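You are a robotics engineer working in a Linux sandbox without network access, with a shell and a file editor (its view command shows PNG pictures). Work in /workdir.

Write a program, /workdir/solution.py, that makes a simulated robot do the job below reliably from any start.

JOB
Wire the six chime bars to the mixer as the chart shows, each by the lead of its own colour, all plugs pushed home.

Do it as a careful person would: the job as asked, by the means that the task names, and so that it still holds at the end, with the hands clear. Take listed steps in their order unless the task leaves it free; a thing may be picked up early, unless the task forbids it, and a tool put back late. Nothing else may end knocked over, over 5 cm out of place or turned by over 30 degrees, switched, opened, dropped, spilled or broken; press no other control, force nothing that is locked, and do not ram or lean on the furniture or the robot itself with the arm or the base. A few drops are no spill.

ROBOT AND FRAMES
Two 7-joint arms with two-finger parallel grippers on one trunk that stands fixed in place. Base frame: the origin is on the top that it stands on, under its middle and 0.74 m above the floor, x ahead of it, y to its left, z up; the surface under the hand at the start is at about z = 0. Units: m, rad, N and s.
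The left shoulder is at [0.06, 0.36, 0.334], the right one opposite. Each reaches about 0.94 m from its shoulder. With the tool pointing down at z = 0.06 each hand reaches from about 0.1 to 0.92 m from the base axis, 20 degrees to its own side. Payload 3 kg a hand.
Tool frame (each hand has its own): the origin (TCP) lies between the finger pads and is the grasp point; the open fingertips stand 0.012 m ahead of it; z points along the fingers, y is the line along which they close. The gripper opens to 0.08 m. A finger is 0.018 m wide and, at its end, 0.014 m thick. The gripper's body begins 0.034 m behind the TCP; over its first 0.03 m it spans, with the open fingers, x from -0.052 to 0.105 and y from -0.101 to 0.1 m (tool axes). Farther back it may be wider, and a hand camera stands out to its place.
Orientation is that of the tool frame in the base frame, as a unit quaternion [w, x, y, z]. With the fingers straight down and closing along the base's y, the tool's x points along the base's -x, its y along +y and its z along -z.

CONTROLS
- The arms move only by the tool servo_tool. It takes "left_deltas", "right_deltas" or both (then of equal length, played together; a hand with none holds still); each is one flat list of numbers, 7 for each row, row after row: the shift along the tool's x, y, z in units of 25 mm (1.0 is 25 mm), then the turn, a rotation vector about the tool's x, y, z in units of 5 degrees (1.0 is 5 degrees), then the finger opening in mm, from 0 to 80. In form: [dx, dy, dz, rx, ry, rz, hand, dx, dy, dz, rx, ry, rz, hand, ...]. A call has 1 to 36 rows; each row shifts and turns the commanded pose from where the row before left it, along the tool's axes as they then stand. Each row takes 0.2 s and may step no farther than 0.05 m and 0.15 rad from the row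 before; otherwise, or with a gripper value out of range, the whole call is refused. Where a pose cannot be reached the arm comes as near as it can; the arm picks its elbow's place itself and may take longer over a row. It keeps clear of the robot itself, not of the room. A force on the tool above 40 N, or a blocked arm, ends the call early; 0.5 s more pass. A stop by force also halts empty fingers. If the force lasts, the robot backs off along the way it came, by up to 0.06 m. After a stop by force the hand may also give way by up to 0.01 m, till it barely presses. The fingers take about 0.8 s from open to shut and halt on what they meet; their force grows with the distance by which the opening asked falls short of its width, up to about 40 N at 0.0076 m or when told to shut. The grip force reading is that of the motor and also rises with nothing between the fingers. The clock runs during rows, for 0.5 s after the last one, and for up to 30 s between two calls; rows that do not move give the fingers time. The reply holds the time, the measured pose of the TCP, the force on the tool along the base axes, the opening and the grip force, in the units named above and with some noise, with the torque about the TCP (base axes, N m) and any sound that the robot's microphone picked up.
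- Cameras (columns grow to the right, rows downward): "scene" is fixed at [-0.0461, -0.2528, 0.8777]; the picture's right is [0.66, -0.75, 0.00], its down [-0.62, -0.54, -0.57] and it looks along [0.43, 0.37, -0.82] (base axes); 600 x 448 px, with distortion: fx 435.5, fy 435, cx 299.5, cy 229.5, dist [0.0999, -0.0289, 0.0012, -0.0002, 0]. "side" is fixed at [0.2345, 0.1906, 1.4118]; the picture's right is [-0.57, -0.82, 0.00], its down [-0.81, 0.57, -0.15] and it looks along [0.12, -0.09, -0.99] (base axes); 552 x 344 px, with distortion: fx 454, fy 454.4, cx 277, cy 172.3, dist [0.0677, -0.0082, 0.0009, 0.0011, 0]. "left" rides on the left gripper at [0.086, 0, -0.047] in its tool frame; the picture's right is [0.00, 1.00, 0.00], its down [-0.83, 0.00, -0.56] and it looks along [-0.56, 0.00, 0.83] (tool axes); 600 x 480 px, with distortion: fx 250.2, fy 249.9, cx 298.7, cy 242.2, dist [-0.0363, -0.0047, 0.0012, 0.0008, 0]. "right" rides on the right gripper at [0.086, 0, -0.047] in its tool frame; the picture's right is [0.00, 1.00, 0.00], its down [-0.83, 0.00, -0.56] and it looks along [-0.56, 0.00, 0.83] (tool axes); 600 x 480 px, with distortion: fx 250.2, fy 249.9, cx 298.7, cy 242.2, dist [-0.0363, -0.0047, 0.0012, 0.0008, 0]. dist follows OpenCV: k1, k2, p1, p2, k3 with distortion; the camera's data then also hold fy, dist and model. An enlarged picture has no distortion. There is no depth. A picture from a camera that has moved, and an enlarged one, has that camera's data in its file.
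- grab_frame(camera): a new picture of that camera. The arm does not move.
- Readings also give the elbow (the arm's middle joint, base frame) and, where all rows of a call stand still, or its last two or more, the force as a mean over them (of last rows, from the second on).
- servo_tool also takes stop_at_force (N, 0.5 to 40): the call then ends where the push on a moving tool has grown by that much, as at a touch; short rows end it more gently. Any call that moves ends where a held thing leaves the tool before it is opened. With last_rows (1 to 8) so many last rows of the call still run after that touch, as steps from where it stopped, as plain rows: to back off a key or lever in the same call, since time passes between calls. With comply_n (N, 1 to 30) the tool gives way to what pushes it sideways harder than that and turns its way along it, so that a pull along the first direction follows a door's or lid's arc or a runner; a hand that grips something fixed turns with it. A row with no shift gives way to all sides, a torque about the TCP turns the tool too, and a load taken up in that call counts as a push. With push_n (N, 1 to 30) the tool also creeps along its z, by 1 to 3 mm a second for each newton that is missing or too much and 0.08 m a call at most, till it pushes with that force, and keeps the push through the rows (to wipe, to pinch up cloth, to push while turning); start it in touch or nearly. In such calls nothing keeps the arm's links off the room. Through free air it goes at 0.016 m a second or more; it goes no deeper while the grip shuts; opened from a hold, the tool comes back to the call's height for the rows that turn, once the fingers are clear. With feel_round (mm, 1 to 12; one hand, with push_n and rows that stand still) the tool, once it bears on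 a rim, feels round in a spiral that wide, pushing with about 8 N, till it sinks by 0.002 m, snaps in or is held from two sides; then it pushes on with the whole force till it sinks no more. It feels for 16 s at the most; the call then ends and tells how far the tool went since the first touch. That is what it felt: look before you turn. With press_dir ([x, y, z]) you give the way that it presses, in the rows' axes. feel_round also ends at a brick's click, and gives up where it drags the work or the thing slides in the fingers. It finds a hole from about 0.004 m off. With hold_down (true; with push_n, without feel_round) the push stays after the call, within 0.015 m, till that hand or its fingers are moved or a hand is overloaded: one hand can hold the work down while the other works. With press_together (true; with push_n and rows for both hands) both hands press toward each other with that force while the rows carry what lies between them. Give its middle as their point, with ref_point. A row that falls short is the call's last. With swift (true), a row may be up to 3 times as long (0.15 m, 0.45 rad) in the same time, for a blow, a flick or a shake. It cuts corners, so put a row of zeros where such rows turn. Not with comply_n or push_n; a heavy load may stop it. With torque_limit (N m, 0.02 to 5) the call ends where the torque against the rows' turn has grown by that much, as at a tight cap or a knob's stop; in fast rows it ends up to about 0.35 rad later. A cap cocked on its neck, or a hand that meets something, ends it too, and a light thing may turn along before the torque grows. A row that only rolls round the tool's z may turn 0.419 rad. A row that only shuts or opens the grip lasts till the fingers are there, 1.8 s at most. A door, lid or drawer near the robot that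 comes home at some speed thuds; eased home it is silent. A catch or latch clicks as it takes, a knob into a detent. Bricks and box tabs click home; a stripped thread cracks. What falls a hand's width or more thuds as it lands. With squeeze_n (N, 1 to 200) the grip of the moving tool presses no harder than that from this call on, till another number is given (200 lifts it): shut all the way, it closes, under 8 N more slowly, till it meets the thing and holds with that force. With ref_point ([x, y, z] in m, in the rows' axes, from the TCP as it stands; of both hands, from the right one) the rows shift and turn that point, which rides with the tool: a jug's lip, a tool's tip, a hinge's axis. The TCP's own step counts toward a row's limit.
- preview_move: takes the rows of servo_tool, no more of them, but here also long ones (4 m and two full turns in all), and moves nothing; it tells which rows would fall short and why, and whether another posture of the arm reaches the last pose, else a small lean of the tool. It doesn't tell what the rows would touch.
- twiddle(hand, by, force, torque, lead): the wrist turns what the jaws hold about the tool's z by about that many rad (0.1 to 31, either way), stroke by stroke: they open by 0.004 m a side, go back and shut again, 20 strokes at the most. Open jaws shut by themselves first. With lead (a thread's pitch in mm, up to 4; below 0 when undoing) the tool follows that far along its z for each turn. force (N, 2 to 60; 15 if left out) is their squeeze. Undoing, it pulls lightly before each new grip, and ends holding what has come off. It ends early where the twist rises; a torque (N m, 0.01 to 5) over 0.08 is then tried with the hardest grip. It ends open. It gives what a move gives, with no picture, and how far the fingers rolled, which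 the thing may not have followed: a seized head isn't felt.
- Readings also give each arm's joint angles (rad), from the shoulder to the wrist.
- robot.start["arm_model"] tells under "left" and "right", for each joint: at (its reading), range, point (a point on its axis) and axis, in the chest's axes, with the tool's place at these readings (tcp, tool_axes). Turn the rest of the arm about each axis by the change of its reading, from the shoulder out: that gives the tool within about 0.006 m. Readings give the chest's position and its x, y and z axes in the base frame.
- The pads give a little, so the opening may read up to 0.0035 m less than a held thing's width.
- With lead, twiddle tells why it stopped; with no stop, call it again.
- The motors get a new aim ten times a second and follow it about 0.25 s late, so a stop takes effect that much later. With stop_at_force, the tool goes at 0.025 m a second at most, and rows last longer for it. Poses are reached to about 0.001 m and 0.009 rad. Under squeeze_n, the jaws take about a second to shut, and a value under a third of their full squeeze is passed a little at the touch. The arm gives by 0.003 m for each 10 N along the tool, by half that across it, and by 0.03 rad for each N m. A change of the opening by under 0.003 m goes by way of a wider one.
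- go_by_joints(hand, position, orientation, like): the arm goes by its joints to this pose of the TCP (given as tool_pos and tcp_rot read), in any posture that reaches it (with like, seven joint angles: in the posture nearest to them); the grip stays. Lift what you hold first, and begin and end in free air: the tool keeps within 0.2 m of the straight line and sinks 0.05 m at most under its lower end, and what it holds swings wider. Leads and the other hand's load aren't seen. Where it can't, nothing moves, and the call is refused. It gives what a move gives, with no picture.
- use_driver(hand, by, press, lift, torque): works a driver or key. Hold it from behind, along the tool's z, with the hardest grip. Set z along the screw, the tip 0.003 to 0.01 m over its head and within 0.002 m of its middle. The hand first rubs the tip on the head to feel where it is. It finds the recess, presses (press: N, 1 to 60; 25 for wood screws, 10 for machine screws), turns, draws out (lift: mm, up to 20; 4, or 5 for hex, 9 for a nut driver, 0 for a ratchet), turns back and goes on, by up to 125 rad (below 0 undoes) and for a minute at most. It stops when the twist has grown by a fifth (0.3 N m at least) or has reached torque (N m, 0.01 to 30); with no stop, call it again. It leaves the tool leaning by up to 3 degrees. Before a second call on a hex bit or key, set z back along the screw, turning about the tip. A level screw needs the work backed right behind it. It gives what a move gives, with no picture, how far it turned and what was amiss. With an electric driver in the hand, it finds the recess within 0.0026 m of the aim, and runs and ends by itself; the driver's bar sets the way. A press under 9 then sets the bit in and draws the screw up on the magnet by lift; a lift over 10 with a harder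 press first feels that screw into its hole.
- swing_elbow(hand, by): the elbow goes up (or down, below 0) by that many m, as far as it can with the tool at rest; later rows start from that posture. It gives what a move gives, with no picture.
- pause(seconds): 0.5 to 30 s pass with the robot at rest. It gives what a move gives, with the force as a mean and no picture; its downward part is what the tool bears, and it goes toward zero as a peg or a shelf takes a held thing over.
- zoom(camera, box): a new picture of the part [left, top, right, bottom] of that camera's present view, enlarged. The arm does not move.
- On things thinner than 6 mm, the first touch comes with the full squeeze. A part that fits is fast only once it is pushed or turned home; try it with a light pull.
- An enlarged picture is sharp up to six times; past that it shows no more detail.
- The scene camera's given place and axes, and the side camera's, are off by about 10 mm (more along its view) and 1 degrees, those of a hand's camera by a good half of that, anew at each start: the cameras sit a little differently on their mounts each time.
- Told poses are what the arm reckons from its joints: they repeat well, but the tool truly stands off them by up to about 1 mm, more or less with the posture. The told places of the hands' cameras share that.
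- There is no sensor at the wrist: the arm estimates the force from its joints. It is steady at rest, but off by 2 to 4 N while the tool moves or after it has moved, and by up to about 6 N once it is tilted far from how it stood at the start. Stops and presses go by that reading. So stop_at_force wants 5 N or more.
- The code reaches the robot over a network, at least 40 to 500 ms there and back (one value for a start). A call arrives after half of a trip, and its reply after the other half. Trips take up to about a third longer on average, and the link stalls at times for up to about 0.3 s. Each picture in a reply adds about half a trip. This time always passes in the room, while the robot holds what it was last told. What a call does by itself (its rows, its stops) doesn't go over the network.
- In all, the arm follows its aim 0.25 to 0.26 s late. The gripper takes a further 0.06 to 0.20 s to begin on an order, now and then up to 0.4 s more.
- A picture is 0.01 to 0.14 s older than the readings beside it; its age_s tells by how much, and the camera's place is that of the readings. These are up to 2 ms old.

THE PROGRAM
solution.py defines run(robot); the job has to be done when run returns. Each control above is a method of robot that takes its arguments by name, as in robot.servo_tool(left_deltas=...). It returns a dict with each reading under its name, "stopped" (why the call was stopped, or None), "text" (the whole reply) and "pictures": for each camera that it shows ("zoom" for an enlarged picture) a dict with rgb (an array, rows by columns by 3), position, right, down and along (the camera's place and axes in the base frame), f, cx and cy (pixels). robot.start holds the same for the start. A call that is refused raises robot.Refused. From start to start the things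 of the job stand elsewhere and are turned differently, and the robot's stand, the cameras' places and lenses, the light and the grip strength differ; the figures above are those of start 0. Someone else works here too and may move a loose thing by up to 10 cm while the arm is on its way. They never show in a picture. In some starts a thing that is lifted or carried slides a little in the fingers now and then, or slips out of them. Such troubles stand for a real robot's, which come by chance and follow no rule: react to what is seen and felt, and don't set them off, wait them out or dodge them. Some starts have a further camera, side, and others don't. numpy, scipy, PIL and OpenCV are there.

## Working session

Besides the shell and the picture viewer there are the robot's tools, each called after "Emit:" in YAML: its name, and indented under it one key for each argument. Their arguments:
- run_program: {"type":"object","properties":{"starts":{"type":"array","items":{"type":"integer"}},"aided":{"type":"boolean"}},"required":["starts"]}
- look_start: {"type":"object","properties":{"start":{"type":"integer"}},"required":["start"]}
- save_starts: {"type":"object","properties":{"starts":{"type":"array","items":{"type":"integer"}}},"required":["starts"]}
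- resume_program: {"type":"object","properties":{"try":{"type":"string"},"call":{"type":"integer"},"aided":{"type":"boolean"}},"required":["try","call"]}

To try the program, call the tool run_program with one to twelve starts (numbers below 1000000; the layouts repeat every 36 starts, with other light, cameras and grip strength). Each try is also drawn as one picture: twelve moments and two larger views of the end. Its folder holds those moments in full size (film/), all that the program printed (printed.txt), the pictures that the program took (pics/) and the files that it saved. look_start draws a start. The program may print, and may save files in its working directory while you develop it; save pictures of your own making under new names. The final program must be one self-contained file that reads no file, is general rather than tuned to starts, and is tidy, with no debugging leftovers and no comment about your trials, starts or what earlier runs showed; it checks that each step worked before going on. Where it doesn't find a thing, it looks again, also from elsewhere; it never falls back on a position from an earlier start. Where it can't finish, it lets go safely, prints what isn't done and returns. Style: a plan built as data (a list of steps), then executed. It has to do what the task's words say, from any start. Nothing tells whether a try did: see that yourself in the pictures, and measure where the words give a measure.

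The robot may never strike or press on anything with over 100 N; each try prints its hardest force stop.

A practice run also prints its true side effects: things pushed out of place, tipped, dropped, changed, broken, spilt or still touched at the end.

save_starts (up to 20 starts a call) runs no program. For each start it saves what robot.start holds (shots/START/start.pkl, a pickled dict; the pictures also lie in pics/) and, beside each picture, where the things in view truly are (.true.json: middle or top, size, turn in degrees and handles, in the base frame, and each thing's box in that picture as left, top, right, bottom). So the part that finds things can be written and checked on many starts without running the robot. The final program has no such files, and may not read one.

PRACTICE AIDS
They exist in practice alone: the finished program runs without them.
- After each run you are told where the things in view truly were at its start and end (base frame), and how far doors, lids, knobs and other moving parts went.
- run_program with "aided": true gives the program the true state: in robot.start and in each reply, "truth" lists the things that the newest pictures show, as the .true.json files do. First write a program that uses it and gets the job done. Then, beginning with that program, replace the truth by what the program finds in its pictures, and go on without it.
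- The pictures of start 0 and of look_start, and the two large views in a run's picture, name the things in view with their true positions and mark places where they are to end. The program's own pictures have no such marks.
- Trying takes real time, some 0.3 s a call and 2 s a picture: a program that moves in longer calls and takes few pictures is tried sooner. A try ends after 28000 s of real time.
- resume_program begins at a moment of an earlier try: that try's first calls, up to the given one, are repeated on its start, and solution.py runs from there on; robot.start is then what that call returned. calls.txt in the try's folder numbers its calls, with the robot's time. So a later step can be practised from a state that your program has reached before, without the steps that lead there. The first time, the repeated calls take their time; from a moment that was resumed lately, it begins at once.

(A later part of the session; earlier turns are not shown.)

```bash
cd /workdir && cat src/a_head.py src/b_view.py src/c_arm.py
```

```text
"""Wire six chime bars to the mixer as the chart shows, each by the lead of its own colour.

The hand cameras find the row of bars, calibrate themselves on the mixer and read the chart.
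Leads that lie too near the row for the hand are raked out; then each plug is picked up,
measured in the fingers, pushed into its socket and checked.
"""
from contextlib import suppress
from dataclasses import dataclass, replace
from itertools import islice

import cv2
import numpy as np
from scipy import ndimage
from scipy.optimize import least_squares, linear_sum_assignment
from scipy.spatial.transform import Rotation

HANDS = ("left", "right")
OTHER, SIDE = {"left": "right", "right": "left"}, {"left": 1, "right": -1}
COLOURS = ("red", "orange", "yellow", "green", "blue", "purple")
HUES = np.array([9.0, 27.0, 50.0, 115.0, 223.0, 272.0])
SATURATIONS = np.array([0.48, 0.56, 0.52, 0.30, 0.28, 0.23])
UP = np.array([0.0, 0.0, 1.0])

# The row, in its own frame: u into the sockets, v to the left, z up from the table.
SOCKET_Z, SOCKET_RING = 0.035, 0.0042
INPUT_V = (2.5 - np.arange(6)) * 0.035
BAR_V = np.array([0.32, 0.25, 0.18, -0.18, -0.25, -0.32])
BAR_HALF, MIXER_HALF, ROW_HALF = 0.023, 0.1175, 0.343
ROW_TOP, ROW_DEPTH, MIXER_DEPTH = 0.064, 0.18, 0.097
WALL_U, WALL_V = 0.33, 0.85
LAMP_U, LAMP_RADIUS = 0.0508, 0.0037

# A lead.
BARREL_LENGTH, BARREL_RADIUS = 0.035, 0.007
PIN_LENGTH, RELIEF_LENGTH, RELIEF_RADIUS = 0.030, 0.009, 0.0044
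CABLE_LENGTH, CABLE_RADIUS = 0.41, 0.0023
STAND_OFF = PIN_LENGTH + 0.025

# The hand, in its tool frame.
CAMERA_AT = np.array([0.086, 0.0, -0.0465])
CAMERA_AXES = np.array([[0.0, 1.0, 0.0], [-0.827, 0.0, -0.562], [-0.562, 0.0, 0.827]])
FINGERTIP, FINGER_HALF_WIDTH, FINGER_THICK = 0.012, 0.009, 0.014
WRIST_LENGTH = 0.21
HAND_BODY = np.array(
    [(x, y, z) for y in np.linspace(-0.101, 0.101, 27)
     for x, z in ((-0.033, -0.064), (-0.03, -0.048), (-0.026, -0.034), (0, -0.034), (0.026, -0.034), (0.03, -0.048), (0.033, -0.064))]
    + [(x, y, z) for y in np.linspace(-0.03, 0.03, 5)
       for x, z in ((-0.055, -0.065), (-0.055, -0.05), (-0.04, -0.05), (0.06, -0.04), (0.085, -0.034), (0.108, -0.04))])
HAND_OUTLINE = np.array([(x, y, -0.05) for x in (-0.033, 0.033) for y in np.linspace(-0.101, 0.101, 7)]
                        + [(x, y, -0.05) for x, half in ((0, 0.101), (-0.055, 0.03), (0.07, 0.03), (0.108, 0.03)) for y in (-half, half)])


class Setback(Exception):
    """A step did not work out."""


# ---------------------------------------------------------------- geometry

def unit(v):
    return np.asarray(v, float) / np.linalg.norm(v)


def wrap(angle):
    return (angle + np.pi) % (2 * np.pi) - np.pi


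def heading(yaw):
    return np.stack([np.cos(yaw), np.sin(yaw), 0.0 * yaw], -1)


def turn(vector):
    return Rotation.from_rotvec(vector).as_matrix()


def attitude(yaw, pitch=0.0):
    """Tool axes with the fingers down, the camera looking along yaw, the fingertips swung ahead by pitch."""
    return turn(np.multiply.outer(yaw, UP)) @ turn([0, -pitch, 0]) @ np.diag([-1.0, 1.0, -1.0])


def yaw_of(axes):
    return np.arctan2(-axes[1, 0], -axes[0, 0])


def raised(pose, height):
    return np.r_[pose[0][:2], height], pose[1]


def shifted(pose, shift):
    return pose[0] + shift, pose[1]


def placed(points, pose):
    """Points of the tool frame in the base frame, for one pose or for many."""
    return pose[0][..., None, :] + points @ np.swapaxes(pose[1], -1, -2)


def plane_points(origin, right, down, columns, rows, step):
    a = np.arange(columns[0], columns[1] + step / 2, step)
    b = np.arange(rows[0], rows[1] + step / 2, step)
    return np.asarray(origin) + a[None, :, None] * np.asarray(right) + b[:, None, None] * np.asarray(down)


@dataclass
class Row:
    """Where the row stands: the middle of the mixer's front, and the way the sockets lead."""
    x: float
    y: float
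    yaw: float

    @property
    def axes(self):
        return turn([0, 0, self.yaw])

    def to_base(self, u, v, z):
        return np.stack(np.broadcast_arrays(u, v, z), -1) @ self.axes.T + [self.x, self.y, 0]

    def to_row(self, points):
        return (np.asarray(points) - [self.x, self.y, 0]) @ self.axes


# ---------------------------------------------------------------- pictures

class View:
    """A picture with its camera; mount is the camera's offset (shift, turn) from its told place."""

    def __init__(self, picture, hand, mount):
        self.rgb, self.hand = picture["rgb"], hand
        self.told_at = np.array(picture["position"], float)
        left, _, right = np.linalg.svd(np.array([picture[k] for k in ("right", "down", "along")], float))
        self.told_axes = left @ right
        self.focal = np.array([picture["f"], picture.get("fy", picture["f"])], float)
        self.centre = np.array([picture["cx"], picture["cy"]], float)
        self.dist = np.array(picture.get("dist", np.zeros(5)), float)
        self.remount(mount)

    def remount(self, mount):
        self.at = self.told_at + mount[:3] @ self.told_axes
        self.axes = turn(mount[3:]).T @ self.told_axes

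    def project(self, points):
        local = (np.asarray(points) - self.at) @ self.axes.T
        depth = np.maximum(local[..., 2], 1e-3)
        x, y = local[..., 0] / depth, local[..., 1] / depth
        k1, k2, p1, p2, k3 = self.dist
        r = np.minimum(x * x + y * y, 4.0)
        gain = 1 + r * (k1 + r * (k2 + r * k3))
        bent = [x * gain + 2 * p1 * x * y + p2 * (r + 2 * x * x), y * gain + p1 * (r + 2 * y * y) + 2 * p2 * x * y]
        return np.stack(bent, -1) * self.focal + self.centre

    def rays(self, pixels):
        flat = (np.asarray(pixels, float).reshape(-1, 1, 2) - self.centre) / self.focal
        flat = cv2.undistortPoints(flat, np.eye(3), self.dist).reshape(-1, 2)
        return np.c_[flat, np.ones(len(flat))] @ self.axes

    def on_plane(self, pixels, point, normal):
        rays = self.rays(pixels)
        return self.at + rays * (np.dot(point - self.at, normal) / (rays @ normal))[:, None]

    def shows(self, points, margin=2):
        pixels = self.project(points)
        return np.all((pixels >= margin) & (pixels < np.array(self.rgb.shape[1::-1]) - 1 - margin), axis=-1)

    def sample(self, points, image=None, how=cv2.INTER_LINEAR):
        """The picture (or a map of its size) at a grid of points of the room."""
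        pixels = np.clip(self.project(points), -9, 9999).astype(np.float32)
        return cv2.remap(self.rgb if image is None else image, pixels[..., 0], pixels[..., 1], how)


def white_gain(pixels):
    """Channel gains that give the plain table in these pixels a standard pale tint."""
    pixels = pixels.reshape(-1, 3).astype(np.float32)
    top = pixels.max(1)
    plain = pixels[(pixels.min(1) > 0.55 * top) & (top > 0.6 * np.median(top)) & (top < 250)]
    table = np.median(plain if len(plain) > 100 else pixels, axis=0) + 1
    return (np.array([0.72, 0.70, 0.61]) / table).astype(np.float32)


def paint_labels(rgb, gain):
    """For each pixel the index of the lead colour that it shows, or -1."""
    hsv = cv2.cvtColor(cv2.GaussianBlur(rgb.astype(np.float32) * gain, (0, 0), 0.6), cv2.COLOR_RGB2HSV)
    hue, saturation, value = hsv[..., 0], hsv[..., 1], hsv[..., 2]
    off = np.abs((hue[..., None] - HUES.astype(np.float32) + 180) % 360 - 180)
    label = off.argmin(-1)
    vivid = (saturation > SATURATIONS[label]) & (saturation * value > 0.09) & (off.min(-1) < 30)
    return np.where(vivid, label, -1).astype(np.int8)


def best_peak(scores):
    """Sub-pixel (column, row) and height of the highest inner peak of a map."""
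    inner = scores[1:-1, 1:-1]
    j, i = np.add(np.unravel_index(inner.argmax(), inner.shape), 1)

    def vertex(a, b, c):
        return float(np.clip(0.5 * (a - c) / min(a - 2 * b + c, -1e-9), -1, 1))

    return np.array([i + vertex(*scores[j, i - 1:i + 2]), j + vertex(*scores[j - 1:j + 2, i])]), scores[j, i]


def mark_scores(view, points, step, kind):
    """How well a round mark fits at each point of a grid: a mixer lamp, or a socket's bright ring."""
    image = view.sample(points).astype(np.float32)
    n = int(round(0.006 / step))
    radius = np.hypot(*np.mgrid[-n:n + 1, -n:n + 1]) * step
    if kind == "lamp":
        signal = image[..., 1] - (image[..., 0] + image[..., 2]) / 2
        pattern = 1 / (1 + np.exp((radius - LAMP_RADIUS) / 0.0004))
    elif kind == "ring":
        signal = image.mean(2)
        pattern = np.exp(-((radius - SOCKET_RING) / 0.0006) ** 2)
    else:
        signal = image.max(2) - image.min(2)
        pattern = 1 / (1 + np.exp((SOCKET_RING + 0.0003 - radius) / 0.0004))
    scores = cv2.matchTemplate(signal, pattern.astype(np.float32), cv2.TM_CCOEFF_NORMED)
    return np.pad(np.nan_to_num(scores), n)


def find_mark(view, near, right, down, kind, reach):
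    """The point of a plane, within reach of near, at which the view shows that mark; or None."""
    step, half = 0.00025, reach + 0.0065
    points = plane_points(near, right, down, (-half, half), (-half, half), step)
    (i, j), score = best_peak(mark_scores(view, points, step, kind))
    found = points[0, 0] + step * (i * right + j * down)
    return found if score > 0.55 and view.shows(found, 8) else None


# ---------------------------------------------------------------- arms

class Chain:
    """Kinematics of one arm."""

    def __init__(self, model, chest_at, chest_axes):
        frame = np.array(chest_axes, float).T
        self.rest = np.array(model["at"], float)
        self.low, self.high = np.array(model["range"], float).T
        self.points = np.array(model["point"]) @ frame.T + chest_at
        self.spins = np.array([unit(a) for a in model["axis"]]) @ frame.T
        self.tcp = frame @ model["tcp"] + chest_at
        self.tool = frame @ np.array(model["tool_axes"], float).T

    def forward(self, joints):
        """Tool position and axes, and a point and the direction of each joint's axis."""
        steps = Rotation.from_rotvec(self.spins * (joints - self.rest)[:, None]).as_matrix()
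        axes, shift, points, spins = np.eye(3), np.zeros(3), [], []
        for point, spin, step in zip(self.points, self.spins, steps):
            points.append(axes @ point + shift)
            spins.append(axes @ spin)
            shift = shift + axes @ (point - step @ point)
            axes = axes @ step
        return axes @ self.tcp + shift, axes @ self.tool, np.array(points), np.array(spins)

    def solve(self, position, axes, margin=0.05):
        """Joint angles with the elbow up that reach a pose clear of their limits; or None."""
        offset = position - self.points[0]
        azimuth = np.arctan2(offset[1], offset[0])
        sign = np.sign(self.spins[0, 2])
        twist = sign * (azimuth - yaw_of(axes))
        middle = (self.low[6] + self.high[6]) / 2
        liked = np.array([sign * azimuth, 0.0, 0.0, 2.2, 0.0, 1.0, middle + wrap(twist - middle)])
        low, high = self.low + margin, self.high - margin
        joints = np.clip(liked, low, high)
        for count in range(60):
            at, now, points, spins = self.forward(joints)
            error = np.r_[position - at, 0.3 * Rotation.from_matrix(axes @ now.T).as_rotvec()]
            if np.abs(error).max() < 3e-4:
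                return joints if abs(joints[2]) < 1.3 and abs(joints[4]) < 2.0 else None
            jacobian = np.r_[np.cross(spins, at - points).T, 0.3 * spins.T]
            weight = np.array([1.0, 1.0, 0.3, 1.0, 1.0, 1.0, 1.0])
            for _ in range(2):
                step = weight * (jacobian.T @ np.linalg.solve(jacobian * weight @ jacobian.T + 1e-4 * np.eye(6), error))
                weight = np.where(((joints <= low) & (step < 0)) | ((joints >= high) & (step > 0)), 0.0, weight)
            joints = np.clip(joints + step * min(1.0, 0.4 / (np.abs(step).max() + 1e-12)), low, high)
        return None

    @staticmethod
    def tucked(swivel):
        """Joint angles that hold the hand high over the shoulder, with the first joint at swivel."""
        return np.array([swivel, -0.7, 0.0, 1.3, 0.0, 1.5, 0.0])

    def bearing(self, pose):
        """The wrist's distance and direction from the shoulder, and the tool's yaw against that direction."""
        x, y, _ = pose[0] - WRIST_LENGTH * pose[1][:, 2] - self.points[0]
        azimuth = np.arctan2(y, x)
        middle = -0.45 * np.sign(self.spins[0, 2]) * (self.low[6] + self.high[6]) / 2
        return np.hypot(x, y), azimuth, middle + wrap(yaw_of(pose[1]) - azimuth - middle)

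    def eased(self, pose):
        """The nearest pose that needs no swing of the elbow."""
        radius, azimuth, twist = self.bearing(pose)
        limits = np.sort(-np.sign(self.spins[0, 2]) * np.array([self.low[6] + 0.25, self.high[6] - 0.25]))
        outward = max(0.0, 0.31 - radius) if pose[0][2] < 0.3 else 0.0
        return pose[0] + outward * heading(azimuth), turn((np.clip(twist, *limits) - twist) * UP) @ pose[1]


class Rig:
    """The robot: its moves and its hand cameras."""

    def __init__(self, robot):
        self.robot, self.reading = robot, robot.start
        start = robot.start
        self.chain = {h: Chain(start["arm_model"][h], np.array(start["chest position"]), start["chest axes"])
                      for h in HANDS}
        self.lens = {h: start["pictures"][h] for h in HANDS}
        self.aim = {h: self.pose(h) for h in HANDS}
        self.opening = {h: min(80.0, 1000 * start[h + "_grip_width"]) for h in HANDS}
        self.mount = {h: np.zeros(6) for h in HANDS}
        self.gain = {h: white_gain(start["pictures"][h]["rgb"]) for h in HANDS}

    def pose(self, hand):
        w, x, y, z = self.reading[hand + "_tcp_rot"]
        return np.array(self.reading[hand + "_tool_pos"], float), Rotation.from_quat([x, y, z, w]).as_matrix()

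    def joints(self, hand):
        return np.array(self.reading[hand + "_joint angles"], float)

    def width(self, hand):
        return self.reading[hand + "_grip_width"]

    def force(self, hand):
        return np.array(self.reading[hand + "_wrist_force"], float)

    def rows(self, hand, way, stride, swing):
        at, axes = self.aim[hand]
        rows = []
        for goal, goal_axes in way:
            spin = Rotation.from_matrix(axes.T @ goal_axes).as_rotvec()
            count = max(1, int(np.ceil(max(np.linalg.norm(goal - at) / stride, np.linalg.norm(spin) / swing))))
            for _ in range(count):
                rows.append([*(axes.T @ (goal - at) / count / 0.025), *(np.degrees(spin / count) / 5), self.opening[hand]])
                axes = axes @ turn(spin / count)
            at = goal
        return rows

    def play(self, hand, rows, **options):
        for first in range(0, len(rows), 36):
            flat = [float(value) for row in rows[first:first + 36] for value in row]
            try:
                self.reading = self.robot.servo_tool(**{hand + "_deltas": flat}, **options)
            except self.robot.Refused as refusal:
                raise Setback(f"a move of the {hand} hand was refused: {refusal}")
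            if self.reading["stopped"]:
                self.aim[hand] = self.pose(hand)
                return False
        return True

    def move(self, hand, *way, stride=0.04, swing=0.13, opening=None, rest=0, **options):
        """Straight lines through the poses of way; tells whether the hand got to the last."""
        if opening is not None:
            self.opening[hand] = opening
        still = [[0] * 6 + [self.opening[hand]]] * rest
        if not self.play(hand, self.rows(hand, way, stride, swing) + still, **options):
            return False
        if way:
            self.aim[hand] = way[-1]
        (at, axes), (goal, goal_axes) = self.pose(hand), self.aim[hand]
        if np.linalg.norm(at - goal) > 0.008 or Rotation.from_matrix(axes.T @ goal_axes).magnitude() > 0.06:
            self.aim[hand] = at, axes
            return False
        return True

    def grip(self, hand, opening):
        self.move(hand, opening=opening, rest=1)

    def arc(self, hand, goal):
        """Poses that lead past the shoulder to a goal, with the wrist turning the way that its joint allows."""
        chain, (at, axes) = self.chain[hand], self.aim[hand]
        start, end = np.array(chain.bearing((at, axes))), np.array(chain.bearing(goal))
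        swing = end[1:].sum() - start[1:].sum()
        tilt = Rotation.from_matrix((turn(swing * UP) @ axes).T @ goal[1]).as_rotvec()
        way = []
        for t in np.linspace(0, 1, 2 + int(max(np.linalg.norm(goal[0] - at) / 0.07, abs(swing) / 0.3)))[1:-1]:
            pose = at + t * (goal[0] - at), turn(t * swing * UP) @ axes @ turn(t * tilt)
            radius, azimuth, _ = chain.bearing(pose)
            least, _, twist = start + t * (end - start)
            way.append((pose[0] + max(0.0, min(least, 0.3) - radius) * heading(azimuth),
                        turn((azimuth + twist - yaw_of(pose[1])) * UP) @ pose[1]))
        return way + [goal]

    def swing(self, hand, joints):
        """Goes through free air to a posture; tells whether the arm got there."""
        position, axes = self.chain[hand].forward(joints)[:2]
        x, y, z, w = Rotation.from_matrix(axes).as_quat()
        try:
            self.reading = self.robot.go_by_joints(hand=hand, position=position.tolist(),
                                                   orientation=[float(k) for k in (w, x, y, z)], like=joints.tolist())
        except self.robot.Refused:
            return False
        arrived = not self.reading["stopped"] and np.linalg.norm(self.pose(hand)[0] - position) < 0.008
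        self.aim[hand] = (position, axes) if arrived else self.pose(hand)
        return arrived

    def settle(self, seconds=0.5):
        self.reading = self.robot.pause(seconds=seconds)

    def look(self, hand):
        return View(self.robot.grab_frame(camera=hand)["pictures"][hand], hand, self.mount[hand])

    def camera(self, hand, pose=None):
        """What the hand's camera would see from a pose, without taking a picture."""
        at, axes = pose or self.pose(hand)
        right, down, along = CAMERA_AXES @ axes.T
        told = dict(self.lens[hand], position=at + axes @ CAMERA_AT, right=right, down=down, along=along)
        return View(told, hand, self.mount[hand])

    def zoom(self, hand, points, margin=8):
        """An enlarged picture of the part of the hand's view that holds these points."""
        camera = self.camera(hand)
        size = np.array(camera.rgb.shape[1::-1])
        pixels = camera.project(np.reshape(points, (-1, 3)))
        low, high = np.clip(pixels.min(0) - margin, 0, size), np.clip(pixels.max(0) + margin, 0, size)
        half = size / 2 * np.clip(((high - low) / size).max(), 1 / 6, 0.98)
        middle = np.clip((low + high) / 2, half, size - half)
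        box = [int(round(k)) for k in (*(middle - half), *(middle + half))]
        return View(self.robot.zoom(camera=hand, box=box)["pictures"]["zoom"], hand, self.mount[hand])


def view_pose(target, distance, yaw, elevation, above=8.0):
    """Tool pose whose camera looks down at target by elevation degrees, and shows it clear of the fingers."""
    axes = attitude(yaw, np.radians(56 - elevation + above))
    sight = np.cos(np.radians(elevation)) * heading(yaw) - np.sin(np.radians(elevation)) * UP
    return target - distance * sight - axes @ CAMERA_AT, axes
```

```bash
cd /workdir && cat src/d_row.py src/f_scene.py
```

```text
# ---------------------------------------------------------------- the row and the chart

def search_row(view, gain):
    """The row's place from the colours of its bars and its dark mixer, and how well it fits (0 to 1)."""
    labels = paint_labels(view.rgb, gain)
    dark = ((view.rgb * gain).max(2) < 0.42) & (labels < 0)
    maps = np.stack([labels == k for k in range(6)] + [dark, ~dark & (labels < 0)]).astype(np.float32)
    model = [(u, v + side * across, z, k) for k, v in enumerate(BAR_V) for side in (-1, 1)
             for u, across, z in ((0, 0.012, 0.03), (0, 0.012, 0.048), (0.07, 0.02, 0.055))]
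    model += [(u, v, ROW_TOP, 6) for u in (0.036, 0.066) for v in (-0.105, -0.07, 0, 0.07, 0.105)]
    model += [(0.004, v, 0, 7) for v in (-0.137, 0.137)] + [(0.115, v, ROW_TOP, 7) for v in (-0.04, 0, 0.04)]
    model = np.array(model)
    height, width = labels.shape
    best, fit = np.array([0.45, 0.0, 0.0]), 0.0
    for reach, step, blur in (((0.22, 0.4, 1.1), (0.015, 0.015, 0.06), 4.0), ((0.03, 0.03, 0.1), (0.003, 0.003, 0.01), 1.2)):
        soft = ndimage.gaussian_filter(maps, (0, blur, blur))
        xs, ys, yaws = (b + np.arange(-r, r + s / 2, s) for b, r, s in zip(best, reach, step))
        origins = np.stack(np.meshgrid(xs, ys, [0.0]), -1).reshape(-1, 1, 3)
        fit = 0.0
        for yaw in yaws:
            pixels = view.project(origins + model[:, :3] @ turn([0, 0, yaw]).T).round().astype(int)
            i, j = pixels[..., 0].clip(0, width - 1), pixels[..., 1].clip(0, height - 1)
            inside = (i == pixels[..., 0]) & (j == pixels[..., 1])
            score = (soft[model[:, 3].astype(int), j, i] * inside).mean(1)
            if score.max() > fit:
                best, fit = np.r_[origins[score.argmax(), 0, :2], yaw], score.max()
    return Row(*best), fit


def mixer_marks(row):
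    return {"lamp": row.to_base(LAMP_U, INPUT_V, ROW_TOP), "ring": row.to_base(0.0, INPUT_V, SOCKET_Z)}


def mixer_corners(row):
    return row.to_base(*np.meshgrid([-0.015, 0.085], [-0.125, 0.125], [0.015, ROW_TOP]))


def sight_marks(view, row):
    """The pixels of the mixer's lamps and socket rings, as (view, kind, index, pixel)."""
    ahead, left = row.axes[:, 0], row.axes[:, 1]
    sightings = []
    for kind, down, normal in (("lamp", ahead, UP), ("ring", UP, -ahead)):
        marks = mixer_marks(row)[kind]
        if unit(view.at - marks.mean(0)) @ normal < 0.4:
            continue
        step, reach = 0.0005, 0.04
        points = plane_points(marks.mean(0), left, down, (-0.15, 0.15), (-0.055, 0.055), step)
        scores = ndimage.maximum_filter(mark_scores(view, points, step, kind), 7)
        n, best = int(reach / step), (0.0, None)
        for slant in np.arange(-0.08, 0.081, 0.02):
            for scale in (0.94, 0.97, 1.0, 1.03, 1.06):
                offsets = np.c_[INPUT_V * scale, INPUT_V * slant]
                cells = ((offsets + [0.15, 0.055]) / step).round().astype(int)
                total = sum(scores[j - n:j + n + 1, i - n:i + n + 1] for i, j in cells) / 6
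                shift, score = best_peak(total)
                if score > best[0]:
                    best = score, offsets + (shift - n) * step
        if best[0] < 0.5:
            continue
        for index, (across, along) in enumerate(best[1]):
            found = find_mark(view, marks.mean(0) + across * left + along * down, left, down, kind, 0.004)
            if found is not None:
                sightings.append((view, kind, index, view.project(found)))
    return sightings


def fit_cameras(sightings, row, mounts):
    """The row's place and both cameras' mounts that explain the sightings, and the sightings' errors."""
    views = list({id(s[0]): s[0] for s in sightings}.values())

    def errors(x):
        marks = mixer_marks(Row(*x[:3]))
        for view in views:
            view.remount(x[3:9] if view.hand == "left" else x[9:])
        return np.array([view.project(marks[kind][index]) - pixel for view, kind, index, pixel in sightings])

    spread = np.tile([0.007] * 3 + [0.01] * 3, 2)
    start = np.r_[row.x, row.y, row.yaw, mounts["left"], mounts["right"]]
    x = least_squares(lambda x: np.r_[errors(x).ravel(), 0.5 * x[3:] / spread], start, x_scale=0.01, loss="soft_l1").x
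    return Row(*x[:3]), {"left": x[3:9], "right": x[9:]}, np.linalg.norm(errors(x), axis=1)


def glyph(ink):
    """A figure cut out of its picture, stretched to a standard size and normalised."""
    rows, columns = np.nonzero(ink > 0.5)
    cut = ink[rows.min():rows.max() + 1, columns.min():columns.max() + 1].astype(np.float32)
    shape = cv2.GaussianBlur(cv2.resize(cut, (24, 32), interpolation=cv2.INTER_AREA), (0, 0), 1.0).ravel()
    return unit(shape - shape.mean() + 1e-9)


def mixer_figures(view, row):
    """The figures 1 to 6 that are printed over the mixer's inputs."""
    figures = []
    for v in INPUT_V:
        points = plane_points(row.to_base(0, v, 0.0535), -row.axes[:, 1], -UP, (-0.011, 0.011), (-0.0088, 0.011), 0.00025)
        grey = view.sample(points).min(2).astype(np.float32)
        low, high = np.percentile(grey, [30, 95])
        ink = np.clip((grey - low) / max(high - low, 1.0), 0, 1)
        parts, count = ndimage.label(ink > 0.5)
        if not count:
            raise Setback("the mixer's figures can't be seen")
        largest = parts == 1 + np.bincount(parts.ravel())[1:].argmax()
        figures.append(glyph(ink * ndimage.binary_dilation(largest, iterations=2)))
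    return np.array(figures)


def chart_points(row, step):
    """A grid on a plane that leans behind the mixer as the chart does."""
    up_the_board = row.axes @ [np.sin(0.35), 0, np.cos(0.35)]
    return plane_points(row.to_base(0.15, 0, 0.08), -row.axes[:, 1], -up_the_board, (-0.26, 0.26), (-0.3, 0.02), step)


def read_chart(view, gain, row, figures):
    """For each colour the mixer input (0 to 5) that its line on the chart leads to."""
    image = view.sample(chart_points(row, 0.0005))
    labels = paint_labels(image, gain)
    grey = image.max(2).astype(np.float32)
    paper = cv2.morphologyEx(grey, cv2.MORPH_CLOSE, np.ones((31, 31), np.uint8))
    ink = np.clip((paper - grey) / (0.7 * paper + 1), 0, 1) * (labels < 0)
    _, parts, boxes, _ = cv2.connectedComponentsWithStats((ink > 0.5).astype(np.uint8))
    fits = []
    for k, colour in enumerate(COLOURS):
        count, tags, stats, _ = cv2.connectedComponentsWithStats((labels == k).astype(np.uint8))
        if count < 2:
            raise Setback(f"no {colour} line on the chart")
        rows, columns = np.nonzero(tags == 1 + (stats[1:, 2] * (stats[1:, 4] > 2000)).argmax())
        edge, level = columns.max(), np.mean(np.percentile(rows, [5, 95]))
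        last = None
        for part in np.argsort(boxes[:, 0]):
            x, y, w, h, _ = boxes[part]
            if 22 < h < 80 and w < 3 * h and edge - 3 <= x < edge + (260 if last is None else 45) and abs(y + h / 2 - level) < h / 3:
                last, edge, level = part, x + w, y + h / 2
        if last is None:
            raise Setback(f"no text at the chart's {colour} line")
        fits.append(figures @ glyph(ink * ndimage.binary_dilation(parts == last, iterations=2)))
    fits = np.array(fits)
    inputs = linear_sum_assignment(-fits)[1]
    if fits[np.arange(6), inputs].min() < 0.6 or np.any(fits.argmax(1) != inputs):
        raise Setback("the chart's figures are unclear")
    return dict(zip(COLOURS, inputs.tolist()))



# ---------------------------------------------------------------- looking round

class Workplace:
    """What the robot knows of the table, and the ways in which it finds that out."""

    def __init__(self, robot):
        self.rig = Rig(robot)
        self.row = self.inputs = self.table = None
        self.hand = None
        self.sightings, self.seated = [], {}

    def raise_hands(self):
        for hand in HANDS:
            at, axes = self.rig.pose(hand)
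            self.rig.move(hand, (np.r_[at[:2], max(at[2] + 0.03, 0.40)], axes))

    def find_row(self):
        """Both hands look down from over the table; where the row isn't in view, they look from farther back."""
        rig = self.rig
        order = HANDS if rig.pose("left")[0][1] + rig.pose("right")[0][1] < 0 else HANDS[::-1]
        for x, y, z, pitch in ((0.36, 0.2, 0.42, -0.15), (0.34, 0.26, 0.55, 0.0), (0.40, 0.17, 0.5, -0.3)):
            for hand in order:
                rig.swing(hand, rig.chain[hand].solve(np.array([x, y * SIDE[hand], z]), attitude(0, pitch)))
            rig.settle()
            found = []
            for hand in HANDS:
                view = rig.look(hand)
                rig.gain[hand] = white_gain(view.rgb[:260])
                found.append((*search_row(view, rig.gain[hand]), hand))
            self.row, fit, hand = max(found, key=lambda f: f[1])
            if fit > 0.6 and self.sight_mixer(hand, 15) >= 4:
                return
        raise Setback("the row of bars wasn't found")

    def sight_mixer(self, hand, margin=8):
        """Refines the row's place and the cameras' mounts by one more picture; tells how many marks it added."""
        view = self.rig.zoom(hand, mixer_corners(self.row), margin)
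        new = sight_marks(view, self.row)
        while len(new) >= 4:
            row, mounts, errors = fit_cameras(self.sightings + new, self.row, self.rig.mount)
            if errors.max() < 3.5:
                self.row, self.rig.mount, self.sightings = row, mounts, self.sightings + new
                return len(new)
            new.pop(int(errors[len(self.sightings):].argmax()))
        return 0

    def overshoot(self, hand, joints):
        """How far the hand, in that posture, gets into the margin before the chart and the walls."""
        u, v, z = self.row.to_row(placed(HAND_OUTLINE, self.rig.chain[hand].forward(joints)[:2])).T
        limit = np.clip(0.10 + 0.35 * (z - 0.08), 0.10, WALL_U - 0.08)
        return max(0.0, (u - limit).max(), v.max() - WALL_V + 0.08)

    def swing_to(self, hand, goal):
        """Swings an arm to a posture, folding it up on the way where the walls ask for that."""
        now, chain = self.rig.joints(hand), self.rig.chain[hand]
        here, there = chain.tucked(now[0]), chain.tucked(goal[0])

        def cost(route):
            postures = np.concatenate([np.linspace(a, b, 9)[1:] for a, b in zip([now] + route, route)])
            return max(self.overshoot(hand, joints) for joints in postures) + 0.005 * len(route)

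        route = min([goal], [here, goal], [there, goal], [here, there, goal], key=cost)
        return all(self.rig.swing(hand, joints) for joints in route)

    def park(self, hand):
        """Holds an arm up high, out of the other's way."""
        rig, chain = self.rig, self.rig.chain[hand]
        goal = min((chain.tucked(swivel) for swivel in (0, 0.4, -0.4, 0.8, -0.8)), key=lambda joints: self.overshoot(hand, joints))
        if np.abs(rig.joints(hand) - goal).max() < 0.1:
            return
        self.rise(hand)
        if not self.swing_to(hand, goal):
            self.travel(hand, (self.row.to_base(-0.13, 0, 0.45), attitude(self.row.yaw)))
            if not self.swing_to(hand, goal):
                raise Setback(f"the {hand} arm couldn't be parked")

    def rise(self, hand, height=0.14):
        if self.rig.aim[hand][0][2] < height - 0.005:
            self.rig.move(hand, raised(self.rig.aim[hand], height))

    def travel(self, hand, pose):
        rig = self.rig
        easy = rig.chain[hand].eased(pose)
        joints = rig.chain[hand].solve(*easy)
        if joints is not None and self.swing_to(hand, joints) and np.allclose(easy[0], pose[0]) and np.allclose(easy[1], pose[1]):
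            return
        if not rig.move(hand, *rig.arc(hand, pose)):
            raise Setback(f"the {hand} hand didn't get to {np.round(pose[0], 2)}")

    def go(self, hand, pose):
        """Brings a hand to a pose in free air, with the other one out of its way."""
        if self.hand != hand:
            self.park(OTHER[hand])
            self.hand = hand
        self.rise(hand)
        self.travel(hand, pose)

    def calibrate(self, hand):
        """Looks at the mixer from several sides, until the camera's mount is known."""
        good = 0
        for distance, yaw, elevation in ((0.27, -0.65, 50), (0.25, 0.55, 45), (0.23, 0, 36), (0.28, -0.3, 42), (0.28, 0.3, 55)):
            pose = view_pose(self.row.to_base(0.02, 0, 0.045), distance, self.row.yaw + yaw * SIDE[hand], elevation)
            if self.rig.chain[hand].solve(*pose) is not None:
                self.go(hand, pose)
                self.rig.settle()
                good += self.sight_mixer(hand) >= 9
            if good == 3:
                return
        if good < 2:
            raise Setback(f"the {hand} camera couldn't be calibrated")

    def read_chart(self):
        for hand, yaw in ((self.hand, 0.0), (self.hand, 0.25), (OTHER[self.hand], -0.25)):
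            try:
                self.go(hand, view_pose(self.row.to_base(0.02, 0, 0.045), 0.23, self.row.yaw + yaw, 36))
                self.rig.settle()
                figures = mixer_figures(self.rig.zoom(hand, mixer_corners(self.row)), self.row)
                self.go(hand, view_pose(self.row.to_base(0.2, 0, 0.2), 0.42, self.row.yaw + yaw, 30, 12))
                self.rig.settle()
                view = self.rig.zoom(hand, chart_points(self.row, 0.02))
                self.inputs = read_chart(view, self.rig.gain[hand], self.row, figures)
                return
            except Setback as setback:
                print(setback)
        raise Setback("the chart couldn't be read")

    def survey(self, across=0.0, hand=None):
        """Maps the leads from high over the table."""
        hand, row = hand or self.hand, self.row
        poses = [view_pose(row.to_base(-0.17, across, 0), 0.43, row.yaw + yaw, 88, 14) for yaw in (0, np.pi)]
        poses = [pose for pose in poses if self.rig.chain[hand].solve(*pose) is not None]
        if not poses:
            raise Setback(f"the {hand} hand can't get over the table")
        self.go(hand, min(poses, key=lambda pose: abs(self.rig.chain[hand].solve(*pose)[6] - self.rig.joints(hand)[6])))
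        self.rig.settle()
        views = [self.rig.zoom(hand, row.to_base(*np.meshgrid([-0.37, 0.115], [across - 0.02 * side, across + 0.46 * side], [0])))
                 for side in (1, -1)]
        self.rig.gain[hand] = white_gain(np.stack([view.rgb for view in views]))
        self.table = Table(row, views, self.rig.gain[hand], self.seated.values(), (-0.46, 0.11), (-0.68, 0.68))
        return self.table
```

```bash
cd /workdir && cat src/e_leads.py
```

```text
# ---------------------------------------------------------------- the leads

@dataclass
class Plug:
    """A plug by the middle of its barrel and the direction of its pin."""
    colour: int
    centre: np.ndarray
    axis: np.ndarray
    score: float = 1.0

    @property
    def yaw(self):
        return float(np.arctan2(self.axis[1], self.axis[0]))

    @property
    def rise(self):
        return float(np.arcsin(self.axis[2]))

    def point(self, ahead):
        return self.centre + np.multiply.outer(ahead, self.axis)

    def corners(self, back, front, half):
        """The corners of a box round a stretch of the plug's axis."""
        aside = unit(np.cross(UP, self.axis))
        return np.array([self.point(s) + a * aside + b * np.cross(self.axis, aside)
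                         for s in (back, front) for a in (-half, half) for b in (-half, half)])

    def into(self, pose):
        """The plug in the tool frame of a pose."""
        return replace(self, centre=(self.centre - pose[0]) @ pose[1], axis=self.axis @ pose[1])

    def out_of(self, pose):
        """A plug of the tool frame in the base frame."""
        return replace(self, centre=pose[0] + pose[1] @ self.centre, axis=pose[1] @ self.axis)


def silhouette(view, points, grow):
    """Mask of the pixels that a convex body with these corners covers."""
    mask = np.zeros(view.rgb.shape[:2], np.uint8)
    hull = cv2.convexHull(np.clip(view.project(np.reshape(points, (-1, 3))), -9999, 9999).round().astype(np.int32))
    cv2.fillConvexPoly(mask, hull, 1)
    cv2.polylines(mask, [hull], True, 1, 2 * grow + 1)
    return mask > 0


def lead_labels(view, gain, row, seated):
    """Colour labels of a view without the painted bars and the seated plugs."""
    labels = paint_labels(view.rgb, gain)
    for k, v in enumerate(BAR_V):
        box = row.to_base(*np.meshgrid([0, ROW_DEPTH], [v - BAR_HALF, v + BAR_HALF], [0, 0.056]))
        labels[silhouette(view, box, 2) & (labels == k)] = -1
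    for plug in seated:
        labels[silhouette(view, plug.corners(-0.02, 0.018, 0.008), 2) & (labels == plug.colour)] = -1
    return labels


def barrel_template(angle):
    """Masks of a barrel seen from above and of the strips beside it, on a millimetre grid."""
    j, i = np.mgrid[-24:25, -24:25]
    along, across = np.abs(j * np.cos(angle) + i * np.sin(angle)), np.abs(i * np.cos(angle) - j * np.sin(angle))
    body = np.clip(18 - along, 0, 1) * np.clip(7 - across, 0, 1)
    beside = np.clip(18 - along, 0, 1) * np.clip(across - 8.5, 0, 1) * np.clip(13.5 - across, 0, 1)
    return (body / body.sum()).astype(np.float32), (beside / beside.sum()).astype(np.float32)


class Table:
    """The leads as some views show them, on a millimetre grid of the row's frame (rows u, columns v)."""
    STEP = 0.001
    ANGLES = np.radians(np.arange(0, 180, 5))
    TEMPLATES = [barrel_template(angle) for angle in ANGLES]

    def __init__(self, row, views, gain, seated, us, vs, level=None):
        self.row, self.corner, self.views, self.seated = row, np.array([us[0], vs[0]]), views, list(seated)
        u, v = np.meshgrid(np.arange(*us, self.STEP), np.arange(*vs, self.STEP), indexing="ij")
        on_row = (u > 0.004) & (np.abs(v) < ROW_HALF + 0.04)
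        self.height = np.where(on_row, ROW_TOP + BARREL_RADIUS, 0.006) if level is None else np.full(u.shape, level)
        points = row.to_base(u, v, self.height)
        self.labels = np.full(u.shape, -1, np.int8)
        self.bright = np.zeros(u.shape, np.float32)
        self.seen = np.zeros(u.shape, bool)
        self.paint = [lead_labels(view, gain, row, self.seated) for view in views]
        for view, paint in zip(views, self.paint):
            fresh = view.shows(points) & ~self.seen
            self.labels[fresh] = view.sample(points, paint, cv2.INTER_NEAREST)[fresh]
            self.bright[fresh] = (view.sample(points) * gain).max(2)[fresh]
            self.seen |= fresh
        self.plugs = [plug for colour in range(6) for plug in self.find_plugs(colour)]

    def cells(self, points):
        cells = ((self.row.to_row(points)[..., :2] - self.corner) / self.STEP).round().astype(int)
        return cells[..., 0].clip(0, self.seen.shape[0] - 1), cells[..., 1].clip(0, self.seen.shape[1] - 1)

    def place(self, j, i):
        u, v = self.corner + self.STEP * np.array([j, i])
        return self.row.to_base(u, v, self.height[int(round(j)), int(round(i))] + 0.001)

    def find_plugs(self, colour):
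        """The barrels of a colour, the best fitting first."""
        own = np.pad(self.labels == colour, 50).astype(np.float32)
        hidden = np.pad((self.labels >= 0) & (self.labels != colour), 50).astype(np.float32)
        thick = cv2.blur(own, (11, 11)) > 0.72
        plugs = []
        for j, i in cv2.connectedComponentsWithStats(thick.astype(np.uint8))[3][1:, ::-1].round().astype(int):
            part = np.s_[j - 40:j + 41, i - 40:i + 41]
            scores = np.array([cv2.matchTemplate(own[part] + 0.6 * hidden[part], body, cv2.TM_CCORR)
                               - 0.7 * cv2.matchTemplate(own[part], beside, cv2.TM_CCORR) for body, beside in self.TEMPLATES])
            weights = np.clip(scores - scores.max() + 0.03, 0, None)
            k, dj, di = np.nonzero(weights)
            weights = weights[k, dj, di]
            angle = np.angle(np.sum(weights * np.exp(2j * self.ANGLES[k]))) / 2
            at = np.array([j - 66 + np.average(dj, weights=weights), i - 66 + np.average(di, weights=weights)])
            if scores.max() > 0.6 and np.all((at >= 0) & (at < np.array(self.seen.shape) - 1)):
                plug = Plug(colour, self.place(*at), heading(self.row.yaw + angle), float(scores.max()))
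                plugs.append(max((plug, replace(plug, axis=-plug.axis)), key=self.tail_score))
        plugs.sort(key=lambda plug: plug.centre[2] * 4 - plug.score - 0.2 * self.tail_score(plug))
        return [p for n, p in enumerate(plugs) if all(np.linalg.norm(p.centre - q.centre) > 0.016 for q in plugs[:n])][:2]

    def strip(self, plug, ahead, aside):
        """The cells of a rectangle that is laid out along a plug."""
        along = heading(plug.yaw)
        return self.cells(plane_points(plug.centre, along, np.cross(UP, along), ahead, aside, self.STEP))

    def clutter(self, plug, ahead, aside):
        """How many square millimetres of such a rectangle other leads cover."""
        labels = self.labels[self.strip(plug, ahead, aside)]
        return np.sum((labels >= 0) & (labels != plug.colour))

    def loops(self, plug, ahead):
        """The colours of the wired leads that cross a stretch of a plug's axis."""
        labels, ends = self.labels[self.strip(plug, ahead, (-0.007, 0.007))], [other.colour for other in self.seated]
        return {colour for colour in ends if ends.count(colour) == 2 and np.sum(labels == colour) > 20}

    def others(self, plug):
        return [other for other in self.plugs + self.seated if other is not plug]

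    def shows(self, plug):
        """Whether a plug's paint is seen where the rear of its barrel would be."""
        points = plane_points(plug.centre, plug.axis, np.cross(UP, plug.axis), (-0.014, -0.005), (-0.004, 0.004), self.STEP)
        return any(np.mean(view.sample(points, paint, cv2.INTER_NEAREST) == plug.colour) > 0.7 for view, paint in zip(self.views, self.paint))

    def painted(self, colour):
        """The points of the table that a lead covers."""
        return self.row.to_base(*(self.corner + self.STEP * np.argwhere(self.labels == colour)).T, CABLE_RADIUS)

    def stretches(self, colour):
        """Straight bits of a lead's cable, wherever they are seen."""
        painted, stretches = self.painted(colour), []
        for point in painted[::10]:
            if all(np.linalg.norm(point - stretch.centre) > 0.02 for stretch in stretches):
                near = painted[np.linalg.norm(painted - point, axis=1) < 0.016]
                spread, ways = np.linalg.eigh(np.cov(near.T, bias=True))
                if spread[2] > 0.008 ** 2 and spread[1] < 0.0025 ** 2:
                    stretches.append(Plug(colour, near.mean(0), ways[:, 2]))
        return stretches

    def trace(self, plug):
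        """Points a centimetre apart along a plug's cable, as far as it can be followed."""
        painted = self.painted(plug.colour)
        points, way = [np.r_[plug.point(-0.028)[:2], CABLE_RADIUS]], -heading(plug.yaw)
        while len(points) < 36:
            offsets = painted - points[-1]
            distance = np.linalg.norm(offsets, axis=1)
            for steps in (1, 2, 3, 4):
                near = (np.abs(distance - 0.01 * steps) < 0.003) & (offsets @ way > (0.7 + 0.04 * steps) * distance)
                if near.sum() > 5:
                    break
            else:
                break
            step = unit(np.median(offsets[near], axis=0))
            points += [points[-1] + 0.01 * (k + 1) * step for k in range(steps)]
            way = unit(way + 2 * step)
        return np.array(points)

    def tail_score(self, plug):
        """How much the rear end of a barrel looks like one: a black sleeve, then its cable."""
        sleeve = self.strip(plug, (-0.026, -0.019), (-0.003, 0.003))
        dark = np.clip((0.4 - self.bright[sleeve]) / 0.2, 0, 1) * self.seen[sleeve] * (self.labels[sleeve] < 0)
        cable = self.labels[self.strip(plug, (-0.046, -0.030), (-0.005, 0.005))] == plug.colour
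        return dark.mean() + cable.any(0).mean()


def paint_edges(plug, view, held):
    """Where a view shows the plug's paint end: points, their tangents, and the ways that lead off the paint.

    On a held plug the stretch in the fingers' shade is left out."""
    sight = view.at - plug.centre
    behind = -sight @ plug.axis
    toward = unit(sight + behind * plug.axis)
    half, radius = BARREL_LENGTH / 2 - 0.0005, BARREL_RADIUS - 0.0001
    edge = np.arccos(min(0.99, radius / (sight @ toward)))
    stations = np.array([-0.0155, -0.014, 0.0135, 0.0155]) if held else np.linspace(-half, half, 14)[1:-1]
    marks = [(s, radius, side * edge, 0, 1) for side in (-1, 1) for s in stations]
    for end in (-half, half):
        facing = -behind / end > 1
        arc = np.linspace(edge, 2 * np.pi - edge, 17) if facing else np.linspace(-edge, edge, 13)
        marks += [(end, radius, angle, np.sign(end), 1) for angle in arc[1:-1] if not facing or abs(np.sin(angle)) > 0.7]
    if behind > 0.04:
        marks += [(-BARREL_LENGTH / 2, RELIEF_RADIUS, angle, 1e-3, -1) for angle in np.linspace(-1.7, 1.7, 11)]
        marks += [(-BARREL_LENGTH / 2 - RELIEF_LENGTH, CABLE_RADIUS, angle, 1, 1) for angle in np.linspace(-1.0, 1.0, 7)]
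    s, r, angle, lengthwise, outward = np.array(marks).T[..., None]
    radial = np.cos(angle) * toward + np.sin(angle) * np.cross(plug.axis, toward)
    tangents = np.where(lengthwise != 0, np.cross(plug.axis, radial), plug.axis)
    return plug.point(s[:, 0]) + r * radial, tangents, outward * radial + lengthwise * plug.axis


def paint_image(rgb, gain, colour):
    """Four channels: the picture with its shades lifted, and how much of a lead colour each pixel holds."""
    image = rgb.astype(np.float32) * gain
    hsv = cv2.cvtColor(cv2.GaussianBlur(image, (0, 0), 1.0), cv2.COLOR_RGB2HSV)
    off = np.abs((hsv[..., 0] - HUES[colour] + 180) % 360 - 180)
    near = np.clip((17 if colour < 3 else 45) - off, 0, 6) / 6
    vivid = np.clip((hsv[..., 1] - SATURATIONS[colour]) / 0.25 + 0.6, 0, 1)
    return np.dstack([np.sqrt(image), near * vivid * np.clip(hsv[..., 1] * hsv[..., 2] / 0.04 - 1, 0, 1)]).astype(np.float32)


def match_edges(plug, view, image, reach, held):
    """The plug's edge points that the picture shows within reach, their pixels and normals, and how many were sought."""
    points, tangents, outward = paint_edges(plug, view, held)
    pixels = view.project(points)
    normals = (view.project(points + 1e-4 * tangents) - pixels) @ [[0, 1], [-1, 0]]
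    away = np.sign(np.sum(normals * (view.project(points + 1e-4 * outward) - pixels), 1))
    normals *= (away / (np.linalg.norm(normals, axis=1) + 1e-12))[:, None]
    scale = view.focal[0] / np.linalg.norm(plug.centre - view.at)
    offsets = np.arange(-reach - 0.0015, reach + 0.0015, 0.00005)
    probes = np.clip(pixels[:, None] + normals[:, None] * offsets[:, None] * scale, -9, 9999).astype(np.float32)
    profile = cv2.remap(image, probes[..., 0], probes[..., 1], cv2.INTER_LINEAR, borderMode=cv2.BORDER_REPLICATE)

    def step(values, n):
        return ndimage.correlate1d(values, np.r_[np.ones(n), 0, -np.ones(n)] / n, axis=1, mode="nearest")[:, 30:-30]

    offsets = offsets[30:-30]
    strength = np.clip(step(profile[..., 3], 26) / 0.4, 0, 1) * np.linalg.norm(step(profile[..., :3], 9), axis=2)
    best = (strength * (1 - 0.3 * (offsets / reach) ** 2)).argmax(1)
    found = (strength[np.arange(len(best)), best] > 0.06) & view.shows(points)
    edges = pixels + normals * (offsets[best] * scale)[:, None]
    return points[found], edges[found], normals[found] / scale, len(points)


def fit_plug(prior, views, gain, spread, slides=(0.0,), held=False):
    """The plug that best fits the paint's edges in the views; its score is the share of those edges that was found.

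    spread gives the likely errors of the prior: ahead, aside, up, in yaw and in rise.
    The search begins at each of the slides along the plug."""
    images = [paint_image(view.rgb, gain, prior.colour) for view in views]
    aside = unit(np.cross(UP, prior.axis))
    frame, spread = np.array([prior.axis, aside, np.cross(prior.axis, aside)]), np.array(spread)

    def posed(x):
        return prior.centre + x[:3] @ frame, turn(x[3] * frame[2] - x[4] * frame[1])

    def fit_from(x):
        for reach in (0.005, 0.003, 0.002, 0.0012):
            centre, spin = posed(x)
            plug = replace(prior, centre=centre, axis=spin @ prior.axis)
            edges = [match_edges(plug, view, image, reach, held) for view, image in zip(views, images)]

            def errors(x):
                new_centre, new_spin = posed(x)
                return np.concatenate([np.sum((view.project((points - centre) @ spin @ new_spin.T + new_centre) - pixels) * normals, 1)
                                       for view, (points, pixels, normals, _) in zip(views, edges)])

            for _ in range(5):
                error = errors(x)
                slope = np.array([(errors(x + 0.01 * nudge) - error) / 0.01 for nudge in np.diag(spread)])
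                weighted = slope / ((reach / 4) ** 2 + error ** 2)
                x = x - spread * np.linalg.solve(weighted @ slope.T + np.eye(5), weighted @ error + x / spread)
        centre, spin = posed(x)
        return Plug(prior.colour, centre, spin @ prior.axis, float(np.sum(np.abs(errors(x)) < 0.0005) / sum(e[3] for e in edges)))

    return max((fit_from(np.array([slide, 0, 0, 0, 0.0])) for slide in slides), key=lambda plug: plug.score)
```

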